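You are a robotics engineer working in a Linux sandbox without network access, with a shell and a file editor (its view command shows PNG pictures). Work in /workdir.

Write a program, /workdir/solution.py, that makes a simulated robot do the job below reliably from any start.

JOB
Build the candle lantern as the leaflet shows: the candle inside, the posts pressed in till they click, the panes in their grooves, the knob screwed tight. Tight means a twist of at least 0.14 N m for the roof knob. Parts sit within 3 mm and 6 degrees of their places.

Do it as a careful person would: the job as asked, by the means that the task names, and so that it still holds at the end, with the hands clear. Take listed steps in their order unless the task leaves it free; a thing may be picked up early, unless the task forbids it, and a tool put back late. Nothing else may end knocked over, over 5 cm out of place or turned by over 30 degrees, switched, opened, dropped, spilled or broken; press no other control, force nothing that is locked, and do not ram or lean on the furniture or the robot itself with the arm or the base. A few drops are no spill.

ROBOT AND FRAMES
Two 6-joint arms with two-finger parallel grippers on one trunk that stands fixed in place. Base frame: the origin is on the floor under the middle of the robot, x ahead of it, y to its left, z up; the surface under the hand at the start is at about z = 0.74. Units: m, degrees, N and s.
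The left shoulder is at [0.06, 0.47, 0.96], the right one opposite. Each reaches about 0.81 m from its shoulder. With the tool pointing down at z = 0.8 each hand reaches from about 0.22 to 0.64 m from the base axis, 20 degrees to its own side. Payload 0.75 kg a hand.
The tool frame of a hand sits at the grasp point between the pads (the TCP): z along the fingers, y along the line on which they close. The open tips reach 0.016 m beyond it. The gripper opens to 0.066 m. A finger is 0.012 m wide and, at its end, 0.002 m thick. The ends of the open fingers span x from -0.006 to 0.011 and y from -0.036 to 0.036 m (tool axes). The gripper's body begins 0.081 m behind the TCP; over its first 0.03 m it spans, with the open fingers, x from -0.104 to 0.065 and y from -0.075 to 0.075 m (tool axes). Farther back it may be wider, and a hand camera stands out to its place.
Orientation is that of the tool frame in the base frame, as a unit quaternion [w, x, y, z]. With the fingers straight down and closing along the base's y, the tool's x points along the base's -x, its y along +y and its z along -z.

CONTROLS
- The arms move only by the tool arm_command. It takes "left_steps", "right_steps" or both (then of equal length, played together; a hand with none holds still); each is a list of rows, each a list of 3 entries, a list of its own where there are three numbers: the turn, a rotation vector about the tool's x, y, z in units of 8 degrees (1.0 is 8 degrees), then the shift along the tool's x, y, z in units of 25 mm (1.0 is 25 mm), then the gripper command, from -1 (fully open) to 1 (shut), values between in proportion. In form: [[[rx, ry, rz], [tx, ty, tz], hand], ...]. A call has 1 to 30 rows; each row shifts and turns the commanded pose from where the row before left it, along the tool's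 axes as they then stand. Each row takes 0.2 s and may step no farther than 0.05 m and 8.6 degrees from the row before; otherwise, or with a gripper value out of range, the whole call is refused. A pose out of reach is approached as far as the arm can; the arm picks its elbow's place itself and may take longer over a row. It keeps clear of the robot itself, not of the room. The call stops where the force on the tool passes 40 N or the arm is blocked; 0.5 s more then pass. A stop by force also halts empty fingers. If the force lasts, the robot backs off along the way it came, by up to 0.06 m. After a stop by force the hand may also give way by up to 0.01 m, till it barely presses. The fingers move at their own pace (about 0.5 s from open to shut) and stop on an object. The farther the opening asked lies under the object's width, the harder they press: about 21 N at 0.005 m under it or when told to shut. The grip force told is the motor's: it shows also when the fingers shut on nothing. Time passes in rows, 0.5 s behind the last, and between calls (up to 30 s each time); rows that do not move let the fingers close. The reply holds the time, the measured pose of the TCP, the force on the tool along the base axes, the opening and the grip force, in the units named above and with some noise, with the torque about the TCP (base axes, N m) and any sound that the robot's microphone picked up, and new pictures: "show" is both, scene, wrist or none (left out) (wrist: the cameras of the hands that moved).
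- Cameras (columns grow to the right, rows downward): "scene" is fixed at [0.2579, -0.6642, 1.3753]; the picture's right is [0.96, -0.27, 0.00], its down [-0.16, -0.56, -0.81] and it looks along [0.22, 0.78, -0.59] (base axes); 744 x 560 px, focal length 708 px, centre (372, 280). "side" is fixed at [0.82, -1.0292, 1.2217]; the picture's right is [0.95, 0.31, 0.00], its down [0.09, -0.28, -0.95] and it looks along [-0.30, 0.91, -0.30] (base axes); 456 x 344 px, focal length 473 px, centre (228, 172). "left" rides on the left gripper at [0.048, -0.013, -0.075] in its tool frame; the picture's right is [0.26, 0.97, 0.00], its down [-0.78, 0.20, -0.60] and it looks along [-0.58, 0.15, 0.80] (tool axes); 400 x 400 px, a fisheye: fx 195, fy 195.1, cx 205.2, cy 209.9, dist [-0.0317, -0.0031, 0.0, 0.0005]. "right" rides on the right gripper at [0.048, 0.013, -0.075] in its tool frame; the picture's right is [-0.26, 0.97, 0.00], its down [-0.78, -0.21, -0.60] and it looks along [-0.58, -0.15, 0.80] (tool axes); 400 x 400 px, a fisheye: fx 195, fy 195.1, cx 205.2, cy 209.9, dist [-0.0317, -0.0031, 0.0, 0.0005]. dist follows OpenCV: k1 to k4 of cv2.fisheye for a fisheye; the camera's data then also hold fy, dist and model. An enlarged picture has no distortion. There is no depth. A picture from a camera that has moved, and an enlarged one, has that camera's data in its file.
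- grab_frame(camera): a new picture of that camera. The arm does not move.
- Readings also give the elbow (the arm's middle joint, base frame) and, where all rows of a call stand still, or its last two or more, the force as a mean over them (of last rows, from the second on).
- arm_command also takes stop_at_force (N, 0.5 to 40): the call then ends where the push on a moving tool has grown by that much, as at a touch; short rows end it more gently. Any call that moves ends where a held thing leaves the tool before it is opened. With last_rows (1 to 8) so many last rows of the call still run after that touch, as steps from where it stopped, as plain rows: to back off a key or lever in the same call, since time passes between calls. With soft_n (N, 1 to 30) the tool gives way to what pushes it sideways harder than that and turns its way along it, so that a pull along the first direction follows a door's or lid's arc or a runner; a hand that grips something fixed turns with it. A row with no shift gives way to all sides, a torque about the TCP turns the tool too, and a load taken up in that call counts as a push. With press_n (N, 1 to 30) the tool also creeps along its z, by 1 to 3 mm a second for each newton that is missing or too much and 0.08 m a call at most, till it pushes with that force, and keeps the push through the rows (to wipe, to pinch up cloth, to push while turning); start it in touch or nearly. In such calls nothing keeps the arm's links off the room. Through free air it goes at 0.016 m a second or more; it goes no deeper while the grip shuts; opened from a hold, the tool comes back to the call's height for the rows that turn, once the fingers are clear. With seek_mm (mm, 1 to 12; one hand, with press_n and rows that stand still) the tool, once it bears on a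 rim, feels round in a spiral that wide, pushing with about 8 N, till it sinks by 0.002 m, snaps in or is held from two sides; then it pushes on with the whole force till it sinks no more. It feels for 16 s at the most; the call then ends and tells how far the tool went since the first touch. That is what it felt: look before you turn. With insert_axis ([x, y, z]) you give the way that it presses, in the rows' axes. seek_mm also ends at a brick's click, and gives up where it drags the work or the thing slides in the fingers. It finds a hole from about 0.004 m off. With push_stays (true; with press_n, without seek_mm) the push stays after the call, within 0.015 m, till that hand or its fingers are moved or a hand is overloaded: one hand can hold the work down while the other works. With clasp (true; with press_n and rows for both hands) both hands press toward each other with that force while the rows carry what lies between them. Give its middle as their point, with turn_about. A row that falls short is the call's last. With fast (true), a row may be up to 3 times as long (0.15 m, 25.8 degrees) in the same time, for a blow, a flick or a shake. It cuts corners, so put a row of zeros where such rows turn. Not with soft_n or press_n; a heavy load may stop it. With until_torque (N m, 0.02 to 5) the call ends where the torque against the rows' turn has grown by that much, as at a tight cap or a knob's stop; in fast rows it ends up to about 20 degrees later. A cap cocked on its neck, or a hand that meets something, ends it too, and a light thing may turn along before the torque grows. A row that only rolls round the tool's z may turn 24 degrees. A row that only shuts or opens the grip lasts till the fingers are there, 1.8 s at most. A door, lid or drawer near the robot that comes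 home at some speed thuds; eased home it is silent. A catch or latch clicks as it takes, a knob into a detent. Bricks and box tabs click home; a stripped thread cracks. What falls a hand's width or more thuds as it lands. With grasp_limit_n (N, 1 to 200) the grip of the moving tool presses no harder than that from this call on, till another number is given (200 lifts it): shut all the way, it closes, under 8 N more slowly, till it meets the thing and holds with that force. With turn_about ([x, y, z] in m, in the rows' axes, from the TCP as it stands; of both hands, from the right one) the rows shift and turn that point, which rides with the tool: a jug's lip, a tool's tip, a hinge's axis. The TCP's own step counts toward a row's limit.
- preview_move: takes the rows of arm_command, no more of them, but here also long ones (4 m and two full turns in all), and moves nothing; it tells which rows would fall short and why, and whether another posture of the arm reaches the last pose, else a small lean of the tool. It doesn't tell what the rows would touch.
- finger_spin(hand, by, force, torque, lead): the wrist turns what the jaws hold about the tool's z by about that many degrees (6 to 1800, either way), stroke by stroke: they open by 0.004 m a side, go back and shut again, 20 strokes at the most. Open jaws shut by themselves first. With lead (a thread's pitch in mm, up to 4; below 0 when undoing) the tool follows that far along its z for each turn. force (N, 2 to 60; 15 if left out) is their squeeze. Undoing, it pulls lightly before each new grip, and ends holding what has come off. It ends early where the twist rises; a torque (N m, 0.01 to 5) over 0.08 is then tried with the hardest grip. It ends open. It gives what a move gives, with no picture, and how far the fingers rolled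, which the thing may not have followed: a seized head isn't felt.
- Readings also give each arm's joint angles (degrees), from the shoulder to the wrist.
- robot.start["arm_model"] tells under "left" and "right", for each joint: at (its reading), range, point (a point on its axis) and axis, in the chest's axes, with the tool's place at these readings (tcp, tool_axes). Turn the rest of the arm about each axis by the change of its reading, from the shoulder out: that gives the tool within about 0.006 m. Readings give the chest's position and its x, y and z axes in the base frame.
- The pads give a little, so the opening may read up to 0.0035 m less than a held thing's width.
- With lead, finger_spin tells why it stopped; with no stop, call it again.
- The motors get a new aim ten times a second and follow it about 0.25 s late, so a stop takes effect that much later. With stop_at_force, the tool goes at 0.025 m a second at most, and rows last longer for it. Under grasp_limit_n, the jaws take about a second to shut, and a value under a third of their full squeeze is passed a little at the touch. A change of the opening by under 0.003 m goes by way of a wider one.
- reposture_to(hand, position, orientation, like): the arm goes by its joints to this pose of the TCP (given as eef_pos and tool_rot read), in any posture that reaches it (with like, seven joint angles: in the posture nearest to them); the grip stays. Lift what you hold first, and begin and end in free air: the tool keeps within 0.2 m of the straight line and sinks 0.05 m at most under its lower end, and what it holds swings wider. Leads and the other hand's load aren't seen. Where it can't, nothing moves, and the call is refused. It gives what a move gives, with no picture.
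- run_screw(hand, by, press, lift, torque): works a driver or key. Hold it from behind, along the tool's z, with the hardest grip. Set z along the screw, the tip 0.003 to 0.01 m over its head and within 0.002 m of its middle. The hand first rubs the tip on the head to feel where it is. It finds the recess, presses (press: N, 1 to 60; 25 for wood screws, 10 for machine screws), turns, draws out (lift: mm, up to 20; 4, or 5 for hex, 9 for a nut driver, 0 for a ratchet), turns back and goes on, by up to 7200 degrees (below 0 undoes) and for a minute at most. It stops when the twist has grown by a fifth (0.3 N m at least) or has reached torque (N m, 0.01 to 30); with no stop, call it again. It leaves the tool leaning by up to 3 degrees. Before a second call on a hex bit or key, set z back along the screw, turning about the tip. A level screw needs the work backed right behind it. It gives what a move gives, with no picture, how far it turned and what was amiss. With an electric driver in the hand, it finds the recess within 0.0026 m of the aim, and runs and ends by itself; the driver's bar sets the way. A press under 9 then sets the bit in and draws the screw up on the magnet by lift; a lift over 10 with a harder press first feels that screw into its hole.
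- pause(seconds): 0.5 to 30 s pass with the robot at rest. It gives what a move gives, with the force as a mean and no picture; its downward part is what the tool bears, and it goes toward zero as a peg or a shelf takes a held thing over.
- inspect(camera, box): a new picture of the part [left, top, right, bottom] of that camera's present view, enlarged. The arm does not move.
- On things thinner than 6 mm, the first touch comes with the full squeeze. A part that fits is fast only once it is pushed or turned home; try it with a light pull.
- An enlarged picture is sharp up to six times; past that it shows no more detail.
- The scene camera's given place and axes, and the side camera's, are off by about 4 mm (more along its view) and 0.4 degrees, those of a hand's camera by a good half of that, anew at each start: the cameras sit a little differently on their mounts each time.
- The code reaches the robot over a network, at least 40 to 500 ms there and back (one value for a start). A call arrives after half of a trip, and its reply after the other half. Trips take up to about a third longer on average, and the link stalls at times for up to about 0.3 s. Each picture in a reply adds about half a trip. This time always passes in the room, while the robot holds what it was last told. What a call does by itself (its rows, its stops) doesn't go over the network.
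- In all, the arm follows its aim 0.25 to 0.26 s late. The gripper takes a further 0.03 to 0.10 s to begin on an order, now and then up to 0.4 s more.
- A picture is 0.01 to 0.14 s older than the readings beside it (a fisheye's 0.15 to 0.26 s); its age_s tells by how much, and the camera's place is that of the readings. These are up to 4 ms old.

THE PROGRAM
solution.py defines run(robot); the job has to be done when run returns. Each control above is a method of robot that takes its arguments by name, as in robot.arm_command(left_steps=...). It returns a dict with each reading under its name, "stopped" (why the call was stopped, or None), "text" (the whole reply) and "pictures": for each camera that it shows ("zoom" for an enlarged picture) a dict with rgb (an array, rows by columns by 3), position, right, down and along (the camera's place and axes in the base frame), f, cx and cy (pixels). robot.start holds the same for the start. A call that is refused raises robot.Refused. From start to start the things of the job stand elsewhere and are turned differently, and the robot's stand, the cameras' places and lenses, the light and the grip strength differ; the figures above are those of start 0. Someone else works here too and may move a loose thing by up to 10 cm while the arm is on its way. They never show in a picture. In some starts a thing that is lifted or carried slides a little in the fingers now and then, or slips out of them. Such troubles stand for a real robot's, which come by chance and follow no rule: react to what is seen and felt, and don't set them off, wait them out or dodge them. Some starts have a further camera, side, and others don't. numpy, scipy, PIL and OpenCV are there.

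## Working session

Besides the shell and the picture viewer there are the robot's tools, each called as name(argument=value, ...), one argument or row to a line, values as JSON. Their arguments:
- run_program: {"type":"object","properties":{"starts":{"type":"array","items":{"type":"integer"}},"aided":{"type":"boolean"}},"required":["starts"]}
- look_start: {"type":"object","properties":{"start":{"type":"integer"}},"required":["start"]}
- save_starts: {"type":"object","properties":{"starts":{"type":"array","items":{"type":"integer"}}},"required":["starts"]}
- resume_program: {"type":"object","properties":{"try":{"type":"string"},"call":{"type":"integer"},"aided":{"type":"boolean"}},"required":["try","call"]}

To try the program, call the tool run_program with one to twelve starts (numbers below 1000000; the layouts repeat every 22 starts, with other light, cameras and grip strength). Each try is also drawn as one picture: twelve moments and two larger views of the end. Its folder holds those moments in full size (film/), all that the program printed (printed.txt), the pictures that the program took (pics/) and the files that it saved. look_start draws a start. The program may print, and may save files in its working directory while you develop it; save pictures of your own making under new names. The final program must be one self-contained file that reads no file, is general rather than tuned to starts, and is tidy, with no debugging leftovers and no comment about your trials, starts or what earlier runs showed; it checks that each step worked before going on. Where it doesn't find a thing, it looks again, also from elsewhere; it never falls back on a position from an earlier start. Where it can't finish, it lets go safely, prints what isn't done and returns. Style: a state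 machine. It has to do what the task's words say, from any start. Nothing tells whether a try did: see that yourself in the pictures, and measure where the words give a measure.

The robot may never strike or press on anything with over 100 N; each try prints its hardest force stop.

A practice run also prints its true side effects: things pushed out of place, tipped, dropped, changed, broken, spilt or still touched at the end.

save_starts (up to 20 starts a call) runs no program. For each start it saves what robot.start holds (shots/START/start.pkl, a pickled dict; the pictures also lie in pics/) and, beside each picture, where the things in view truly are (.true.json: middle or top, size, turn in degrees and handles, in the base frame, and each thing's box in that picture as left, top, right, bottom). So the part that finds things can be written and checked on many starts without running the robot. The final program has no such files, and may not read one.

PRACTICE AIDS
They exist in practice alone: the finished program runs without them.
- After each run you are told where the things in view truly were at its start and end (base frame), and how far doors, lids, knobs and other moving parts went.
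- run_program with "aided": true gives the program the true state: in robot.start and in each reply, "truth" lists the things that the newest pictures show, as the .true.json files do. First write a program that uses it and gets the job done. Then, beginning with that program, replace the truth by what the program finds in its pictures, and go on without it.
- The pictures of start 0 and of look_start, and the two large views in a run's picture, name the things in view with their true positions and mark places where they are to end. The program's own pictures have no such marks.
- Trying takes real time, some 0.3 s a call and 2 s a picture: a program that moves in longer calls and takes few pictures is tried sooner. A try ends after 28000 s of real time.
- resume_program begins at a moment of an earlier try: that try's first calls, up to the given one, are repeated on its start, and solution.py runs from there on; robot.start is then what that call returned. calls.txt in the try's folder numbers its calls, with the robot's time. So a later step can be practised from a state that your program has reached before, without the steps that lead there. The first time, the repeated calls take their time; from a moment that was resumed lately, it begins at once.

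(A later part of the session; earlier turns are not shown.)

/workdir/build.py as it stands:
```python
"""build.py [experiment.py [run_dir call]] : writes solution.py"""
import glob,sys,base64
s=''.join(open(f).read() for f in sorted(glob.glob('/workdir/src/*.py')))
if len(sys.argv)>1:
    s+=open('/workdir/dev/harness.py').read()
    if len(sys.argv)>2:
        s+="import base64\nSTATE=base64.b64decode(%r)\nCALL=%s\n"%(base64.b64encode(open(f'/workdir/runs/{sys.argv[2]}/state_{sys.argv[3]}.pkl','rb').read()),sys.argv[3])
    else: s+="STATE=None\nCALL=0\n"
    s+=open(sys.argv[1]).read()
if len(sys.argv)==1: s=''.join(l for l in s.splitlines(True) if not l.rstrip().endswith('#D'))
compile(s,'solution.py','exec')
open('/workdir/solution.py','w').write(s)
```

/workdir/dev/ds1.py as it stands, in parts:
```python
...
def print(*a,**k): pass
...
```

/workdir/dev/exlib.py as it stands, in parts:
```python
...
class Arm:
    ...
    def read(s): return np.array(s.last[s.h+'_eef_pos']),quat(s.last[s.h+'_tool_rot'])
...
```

```bash
cd /workdir && cat src/70_work.py
```

```text
# ---------------------------------------------------------------- handling

FIRM_HOLD = np.r_[1.5 * MM, 0.8 * MM, 0.8 * MM, 0.3 * DEG, 0.5 * DEG, 0.3 * DEG]
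LOOSE_HOLD = np.r_[3 * MM, 0.8 * MM, 3 * MM, 0.3 * DEG, 4 * DEG, 0.3 * DEG]
NUDGES = np.array([(x, y, 0, 0, 0, 0) for x in (0, -1.2, 1.2, -2.4, 2.4) for y in (0, -0.7, 0.7)]) * MM
SLIDES = np.array([(along, across) for along in np.arange(-8, 29, 1.5) for across in np.arange(-8, 8.1, 1.0)]) * MM
WORK_AREA = np.array([(x, y, z) for x in (0.24, 0.72) for y in (-0.3, 0.36) for z in (TABLE, TABLE + 0.11)])
# Where each hand may wait: x, y and heading.
RESTS = {"left": ((0.28, 0.48, 0), (0.45, 0.48, 0)),
         "right": ((0.25, -0.70, -50), (0.11, -0.76, -80), (0.50, -0.55, 0))}
# Where the left hand looks from: x, y, z, heading, pitch and roll. The right hand mirrors it.
SURVEY = ((0.40, 0.22, 0.99, 0, 25, 0), (0.50, 0.16, 0.97, -35, 15, 0), (0.36, 0.10, 1.00, 40, 30, 0),
          (0.47, 0.02, 0.98, 5, 35, 0), (0.33, 0.03, 0.98, -30, 15, 0), (0.54, 0.24, 1.00, 30, 5, 0),
          (0.42, 0.14, 1.02, -55, 25, 0), (0.50, 0.08, 0.93, 0, 25, 145), (0.50, 0.08, 0.93, 0, 25, -145))


def top_of(thing):
    return apply(thing.T, thing.shape.corners)[:, 2].max() + (0.009 if thing.kind in ("post", "roof") else 0)


def rest_pose(arm, eye):
    """The place to wait in which the arm hides the least of the table from that eye."""
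    def hidden(T):
        tiles = np.array([(x, y, TABLE) for x, y in TILES])
        return np.any([shape.hides(apply(inv(where), tiles), apply(inv(where), eye))
                       for shape, where in arm.solids(arm.joints(T))], axis=0).sum() // 4
    return min((pose((x, y, 1.0), pointing(heading * DEG)) for x, y, heading in RESTS[arm.name]), key=hidden)


def firm_fit(views, shape, hold, tool, others):
    """The fit of a held part that has kept that hold. A pane's close edges are easily mixed up: it gets many tries."""
    spin = adjoint(hold)[:, 5] * 2 * DEG * (shape is SHAPES["roof"])
    fits = [refine(views, [(shape, hold)], nudged(tool, nudge), FIRM_HOLD, others, (8, 6, 4, 2.5, 2), spin)
            for nudge in NUDGES[:None if shape.clear else 1]]
    return max(fits, key=lambda fit: fit.merit - 10 * apart(fit.T, tool)).onto(hold)


def slid_fit(views, shape, hold, tool, others):
    """The best fit of a held part among all the ways in which it may have slid and swung from that hold.

    A slide upward is the less likely. The roof is held by its round chimney, so it may also have spun.
    """
    group, spins = [(shape, hold)], np.arange(-12, 13, 4) * DEG if shape is SHAPES["roof"] else np.zeros(1)
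    down = unit(-tool[2, :3] * (1, 0, 1))
    starts = []
    for band in np.arange(-28, 29, 4):
        swings = np.array([pose(R=rot_y((band + tip) * DEG)) for tip in (-4 / 3, 0, 4 / 3)])
        for shifts in np.array_split(SLIDES @ np.array([down, np.cross((0, 1, 0), down)]), 4):
            poses = tool @ swings.repeat(len(shifts), 0)
            poses[:, :3, 3] += np.tile(shifts, (3, 1)) @ tool[:3, :3].T
            outlines = [Outline(view, group, tool @ pose(shifts.mean(0), rot_y(band * DEG)), others) for view in views]
            for spin in (spun(hold, angle) @ inv(hold) for angle in spins):
                scores = mean_scores(outlines, poses @ spin, 2)
                starts.append((scores.max(), poses[scores.argmax()] @ spin))
    starts.sort(key=lambda start: -start[0])
    play = adjoint(hold)[:, 5] * spins.max() / 4
    fits = [refine(views, group, T, LOOSE_HOLD, others, play=play) for _, T in starts[:16]]
    best = max(fits, key=lambda fit: fit.merit - 4 * max(0.0, fit.T[2, 3] - tool[2, 3])).onto(hold)
    return max(best, firm_fit(views, shape, inv(tool) @ best.T, tool, others), key=lambda fit: fit.merit)


class Worker:
    """The two arms, the room's camera and the picture of the table that they share."""

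    def __init__(self, robot):
        self.robot = robot
        self.arms = [Arm(robot, "left"), Arm(robot, "right")]
        self.scene = Watcher(robot, "scene", self.arms)
        self.rests = {arm: rest_pose(arm, View(robot.start["pictures"]["scene"]).T[:3, 3]) for arm in self.arms}
        self.world = World()
        self.troubles = 0

    def other(self, arm):
        return self.arms[arm is self.arms[0]]

    def park(self, arm):
        if apart(arm.tool, self.rests[arm]) > 0.05:
            arm.follow(plan_path(self.world, arm, self.rests[arm], 0.04))

    def travel(self, arm, goal):
        self.park(self.other(arm))
        arm.follow(plan_path(self.world, arm, goal, 0.025 if arm.held else 0.04))

    def rise(self, arm, height, pace=0.01):
        arm.glide(within_reach(arm, lifted(arm.tool, height)), pace, free=False)

    def scene_view(self):
        return self.scene.zoom(self.scene.look(), WORK_AREA)

    def overview(self):
        """The work area as the room's camera sees it, with both arms out of the way."""
        for arm in self.arms:
            self.park(arm)
        return self.scene_view()

    def view_from(self, arm, T):
        """A picture by the hand's camera from that pose of the tool, or from as near to it as is easy and safe."""
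        T = within_reach(arm, T, EASE)
        while clearance(arm.hand_solids(T, arm.asked), self.world.solids()) < 0.04:
            T = within_reach(arm, lifted(T, 0.02), EASE)
        self.travel(arm, T)
        return arm.look()

    def survey_views(self, arm, stations=SURVEY):
        views = []
        for x, y, z, heading, pitch, roll in stations:
            point = (x, y * arm.side, z)
            T = pose(point, pointing(arm.heading_to(point) + heading * DEG * arm.side, pitch * DEG))
            views.append(self.view_from(arm, spun(T, roll * DEG)))
        return views

    def close_views(self, arm, thing):
        """Enlarged pictures of a small thing from two sides, with the fingers pointing at it."""
        middle, size, views = apply(thing.T, thing.shape.middle), thing.shape.radius + 0.016, []
        for heading in arm.heading_to(middle) + np.array([-35, 35]) * DEG:
            poses = [pose(middle, pointing(heading, pitch * DEG)) @ pose((0, 0, -0.07)) for pitch in (5, 15, 25, 35)]
            view = self.view_from(arm, next((T for T in poses if arm.slack(T) > EASE), poses[-1]))
            views.append(arm.zoom(view, [middle + (sx * size, sy * size, 0) for sx, sy in CORNERS]))
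        return views

    def look_round(self):
        """Views by the room's camera and by each empty hand; after each further trouble from other stations."""
        views, first = [self.overview()], 1 + 3 * max(0, self.troubles - 1)
        dev_snap(self, views[0])  #D
        for arm in self.arms:
            views += [] if arm.held else self.survey_views(arm, [SURVEY[(first + k) % 7] for k in range(3)])
        return views

    def review(self, scanned, views):
        """Checks each thing on the table against the views, and searches the scanned ones for those that are lost."""
        world = self.world
        for thing in world.roots():
            group, others = world.group(thing)
            fit = refine(views, group, thing.T, ON_TABLE, others)
            print("  review", thing.kind, round(fit.match, 2), fit.count, fmt(gap(thing.T, fit.T)))  #D
            if fit.match > PRESENT:
                thing.put(on_table(place_of(fit.T)))
            elif fit.count > 20:
                thing.lose()
        for thing in world.lost():
            find(scanned, views, world, thing)

    def map_table(self, fixed, moving):
        """Finds the flaws of the arms and cameras from the things, and more things from the mended views."""
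        world, views = self.world, fixed + moving
        for _ in range(3):
            for view in moving:
                aim_view(view, world)
            for thing, supports in calibrate(views, world).items():
                if thing.kind not in FOLDS or np.median(supports or [0]) < 0.65:
                    thing.lose((None, thing.T))
            missing = [thing for thing in world.lost() if thing.kind in FOLDS]
            self.review(fixed + moving[2::3], views)
            if all(thing.lost for thing in missing):
                break
        supports = calibrate(views, world, reaches=(3, 2))
        print("  supports", {t.kind: round(float(np.median(s)), 2) for t, s in supports.items() if s})  #D
        return views

    def check_neighbours(self, view, thing):
        """Makes sure that the things which the view shows large still stand where they did."""
        for other in self.world.roots():
            if other is not thing.root and other.shape.radius > 0.1 * norm(other.T[:3, 3] - view.T[:3, 3]):
                group, others = self.world.group(other)
                fit = refine([view], group, other.T, ON_TABLE, others)
                if fit.count: print("  other", other.kind, round(fit.match, 2), fit.count)  #D
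                if fit.count > 40 and fit.match < 0.25:
                    raise Trouble(f"the {other.kind} is not where it was")

    def track(self, views, thing, without=None):
        """Brings the place of a thing on the table, with all that rides on it, up to date."""
        root = thing.root
        group, others = self.world.group(root, without)
        fit = refine(views, group, root.T, ON_TABLE, others)
        for _ in range(2):
            if fit.support < 0.6 or fit.match < PRESENT:
                start, _ = sweep(views, group, fit.T, 0.02, 0.001, np.arange(-9, 10, 3) * DEG, others)
                fit = max(fit, refine(views, group, start, ON_TABLE, others), key=lambda f: f.match)
        print("  track", root.kind, round(fit.support, 2), round(fit.match, 2), fit.count, fmt(gap(root.T, fit.T)))  #D
        if fit.support < 0.45 or fit.match < PRESENT or fit.count < 15:
            raise Trouble(f"the {root.kind} is not where it was")
        root.put(on_table(place_of(fit.T)))

    def check_grip(self, arm):
        if not GRIPS[arm.held.kind].holds(arm.opening):
            raise Trouble(f"the {arm.held.kind} has left the fingers")

    def hold_views(self, arm):
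        """The hand's picture of the part that it holds; of a long one also the far end enlarged."""
        thing, view = arm.held, arm.look()
        if thing.kind not in ("post", "pane"):
            return [view]
        return [view, arm.zoom(view, apply(thing.T, thing.shape.corners[thing.shape.corners[:, 2] < 0.02]))]

    def check_hold(self, arm, views):
        """Brings the held part's place in the fingers up to date; it may have slid or tipped between the pads."""
        self.check_grip(arm)
        thing, others = arm.held, self.world.solids([arm.held])
        fit = firm_fit(views, thing.shape, arm.holds[-1], arm.tool, others)
        print("  hold", round(fit.support, 2), round(fit.match, 2), fit.count, fmt(gap(arm.tool, fit.T @ inv(arm.holds[-1]))), round(arm.opening * 1000, 1))  #D
        if fit.support < 0.85:
            formers = arm.holds[:1] + arm.holds[1:][-2:]
            fits = [firm_fit(views, thing.shape, hold, arm.tool, others) for hold in formers[:-1]]
            fits += [slid_fit(views, thing.shape, hold, arm.tool, others) for hold in formers]
            slid = max(fits, key=lambda fit: fit.merit)
            print("   slid?", round(slid.support, 2), round(slid.match, 2), fmt(gap(arm.tool, slid.T @ inv(arm.holds[-1]))))  #D
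            if slid.support > 0.6 and slid.merit > fit.merit + 0.15:
                fit = slid
                arm.holds.append(inv(arm.tool) @ fit.T)
        thing.put(fit.T, arm)
        return fit

    def pinch(self, carry):
        """Goes over the part, looks where it is, comes down and shuts the fingers on it."""
        thing, arm, grip = carry.thing, carry.arm, carry.grip
        height = max(0.04, top_of(thing) + 0.035 - (thing.T @ carry.grasp)[2, 3])
        arm.asked = grip.opening
        self.travel(arm, within_reach(arm, lifted(thing.T @ carry.grasp, height)))
        view = arm.look()
        self.track([view], thing)
        if not self.troubles:
            self.check_neighbours(view, thing)
        arm.settle(within_reach(arm, lifted(thing.T @ carry.grasp, height - 0.012)), 2 * MM, 3 * MM, tries=2)
        miss = arm.settle(thing.T @ carry.grasp, 0.8 * MM, 1.5 * MM, tries=3)
        if norm(miss) > 6 * MM:
            raise Trouble(f"the hand does not get to the {thing.kind}")
        if thing.kind == "base":
            arm.glide(thing.T @ carry.grasp, free=False, push=-grip.push * UP)
            miss = gap(thing.T @ carry.grasp, arm.tool)[:3]  #D
        arm.grip(0.0, grasp_limit_n=200)
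        print("  pinch", thing.kind, "miss", (miss * 1000).round(1), "opening %.1f" % (arm.opening * 1000))  #D
        if not grip.holds(arm.opening):
            raise Trouble(f"the fingers missed the {thing.kind}")

    def take(self, carry):
        thing, arm = carry.thing, carry.arm
        self.pinch(carry)
        off = gap(arm.tool, thing.T @ carry.grasp) * (1, 0, 1, 0, 1, thing.kind == "roof")
        arm.held, arm.holds = thing, [nudged(np.eye(4), off) @ inv(carry.grasp)]
        thing.put(arm.tool @ arm.holds[0], arm)

    def back_off(self, arm):
        """Takes a hand up from whatever it touches. It keeps a part that it still holds."""
        if arm.held and not GRIPS[arm.held.kind].holds(arm.opening):
            arm.held.lose()
            arm.held = None
        if apart(arm.tool, self.rests[arm]) > 0.05:
            arm.friction = Friction()
            arm.relax()
            if not arm.held:
                arm.grip(max(arm.asked, arm.opening + 0.012))
            self.rise(arm, 0.05)

    def withdraw(self, carry):
        """Opens the fingers and draws them up clear of the part."""
        arm = carry.arm
        arm.relax()
        arm.grip(carry.grip.opening)
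        arm.held = None
        self.rise(arm, max(0.03, top_of(carry.thing) + 0.045 - arm.tool[2, 3]))
```

```bash
cd /workdir && sed -n 1,30p dev/h2.py && cat > dev/p4.py <<'E'
exec(open('/workdir/dev/h2.py').read().split("if __name__")[0])
import types
seen=set()
for r in sorted(glob.glob('runs/04[689]_*')+glob.glob('runs/05*')):
    R=os.path.basename(r);ns=sorted(int(re.findall(r'\d+',f)[-1]) for f in glob.glob(r+'/state_*'))
    if not ns: continue
    st=int(re.findall(r'\d+',R)[-1])
    log=open(r+'/log.txt').read()
    if 'drag post rack' not in log: continue
    print(R, st%22, [l.strip()[:70] for l in log.splitlines() if 'drag post rack' in l or 'dragged' in l][:3])
E
timeout 300 python3 dev/p4.py
```

```text
exec(open('/workdir/dev/dv.py').read()); machine()
import re
def calls_pics(R):
    """call number -> picture"""
    calls=[l.split() for l in open(f'/workdir/runs/{R}/calls.txt')];ns=[int(c[0]) for c in calls if c[-1] in('grab_frame','inspect')]
    ps=[p for p in pics(R) if not os.path.basename(p).startswith('000')]
    assert len(ps)==len(ns),(len(ps),len(ns))
    return dict(zip(ns,ps))
if __name__=='__main__':
    R='033_start13';P=calls_pics(R);w=state(R,439) if os.path.exists(f'runs/{R}/state_439.pkl') else state(R,max(int(re.findall(r'\d+',f)[-1]) for f in glob.glob(f'runs/{R}/state_*') if int(re.findall(r'\d+',f)[-1])<448))
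    arm=w.arms[1];arm.opening=.033;ims=[]
    for n in [k for k in P if 448<k<515]:print(n,P[n][-14:],end='; ')
    for n in (451,453,468,485,502,513):
        v=arm._placed(data(P[n]));g,o=w.world.group(w.base);ims.append(draw(v,[(g,w.base.T)],1.5))
    montage(ims,'tmp/a.png',3)
046_start116 6 ['drag post rack [-32.0429  18.5      0.    ] merit 0.99 left [0.0 0.0 5', 'dragged, off [ 3.6728 -3.2685 -6.7079]', 'dragged, off [-0.518   2.4804  2.3399]']
046_start119 9 ['drag post rack [-32.0429  18.5      0.    ] merit 0.99 left [0.0 0.0 5', 'dragged, off [ 5.8862 -3.0688  7.2034]', 'dragged, off [5.4635 7.4973 1.387 ]']
046_start120 10 ['drag post rack [ 0. 37.  0.] merit 0.99 left [0.0 0.0 58.0] yaw 0.0 le', 'dragged, off [ 3.2165 -4.3749 -6.8557]', 'dragged, off [-5.0562  9.0586  0.1821]']
048_start235 15 ['drag post rack [-37.   0.   0.] merit 0.99 left [0.0 0.0 58.0] yaw 0.0', 'dragged, off [ 5.083  -3.8151 -6.2582]', 'dragged, off [-3.4809  0.3487 -0.7161]']
048_start236 16 ['drag post rack [ 0. 37.  0.] merit 1.0 left [0.0 0.0 58.0] yaw 0.0 lea', 'dragged, off [ 0.1409 -3.9933  0.5177]', 'dragged, off [-4.2482 -2.2515  0.4799]']
048_start239 19 ['drag post rack [ 0. 37.  0.] merit 1.0 left [0.0 0.0 58.0] yaw 0.0 lea', 'dragged, off [ 2.6666 -3.7868 -5.8351]', 'dragged, off [ 7.329  -3.0926 -3.0533]']
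049_start248 6 ['drag post rack [-32.0429  18.5      0.    ] merit 0.99 left [0.0 0.0 5', 'dragged, off [ 6.0086 -6.0253 -5.7258]', 'dragged, off [-0.1245  4.1211  1.7716]']
049_start251 9 ['drag post rack [-32.0429  18.5      0.    ] merit 0.99 left [0.0 0.0 5', 'dragged, off [ 4.9157 -4.0761  6.9389]', 'dragged, off [-5.2134  3.6136 -0.3514]']
049_start252 10 ['drag post rack [ 0. 37.  0.] merit 0.99 left [0.0 0.0 58.0] yaw 0.0 le', 'dragged, off [ 4.7353 -7.1327 -7.004 ]', 'dragged, off [-6.0095 -2.2899 -1.2979]']
050_start257 15 ['drag post rack [-37.   0.   0.] merit 0.99 left [0.0 0.0 58.0] yaw 0.0', 'dragged, off [ 3.5164 -3.3811 -5.3316]', 'dragged, off [-3.7442  2.5967 -0.3326]']
050_start258 16 ['drag post rack [ 0. 37.  0.] merit 1.0 left [0.0 0.0 58.0] yaw 0.0 lea', 'dragged, off [ 2.5088 -7.3207  7.09  ]', 'dragged, off [-11.4196  -2.5904  -0.1692]']
050_start261 19 ['drag post rack [ 0. 37.  0.] merit 1.0 left [0.0 0.0 58.0] yaw 0.0 lea', 'dragged, off [ 1.5761 -5.9765 -1.8984]', 'dragged, off [ 4.4157 -3.735  -2.6258]']
```

```bash
cd /workdir && python3 build.py && python3 dev/unused.py; wc -l solution.py; awk 'length>120' solution.py | wc -l; grep -n "#D\|dev_\|overlay\|fmt(\|show(\|open(\|pickle\|truth" solution.py; grep -n "print(" solution.py; grep -n "#" solution.py | grep -v "^[0-9]*:# ---"; sed -n 1,30p solution.py
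```

```text
def __len__
2481 solution.py
0
1466:def footprint(thing):
1473:    return box_distances(places, shape, footprint(thing)).min(-1)
2018:                print(f"{state}: {trouble}")
2088:                    print(f"audit: the {part.kind} is out of its seat")
2476:        print("not done: " + ", ".join(missing) if missing else "The lantern is built.")
420:# The other ways in which a round part that has fallen may come to rest.
767:    # -- commands
881:    # -- pictures
1693:# Where each hand may wait: x, y and heading.
1696:# Where the left hand looks from: x, y, z, heading, pitch and roll. The right hand mirrors it.
2043:    # -- looking
2112:    # -- choosing
2170:    # -- moving the base and the racks
2193:    # -- carrying a part
2372:    # -- the knob
2448:    # -- the end
"""Builds the candle lantern: socket, candle, posts, panes, frame, roof and knob, in that order.

Things are found by fitting models of their edges to the pictures. A survey of the table also measures how far the
arms and cameras lie from their readings. The state machine (Builder) then takes one part after the other, checks
each by eye and by feel, and after any trouble looks again and decides anew.
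"""

import copy
import itertools
import math

import cv2
import numpy as np
from scipy.spatial import ConvexHull, cKDTree
from scipy.spatial.transform import Rotation

MM = 0.001
DEG = math.pi / 180
UP = np.array([0.0, 0.0, 1.0])
TABLE = 0.74


# ---------------------------------------------------------------- geometry

def norm(v):
    return float(np.linalg.norm(v))


def unit(v):
    return np.asarray(v, float) / max(norm(v), 1e-12)
```

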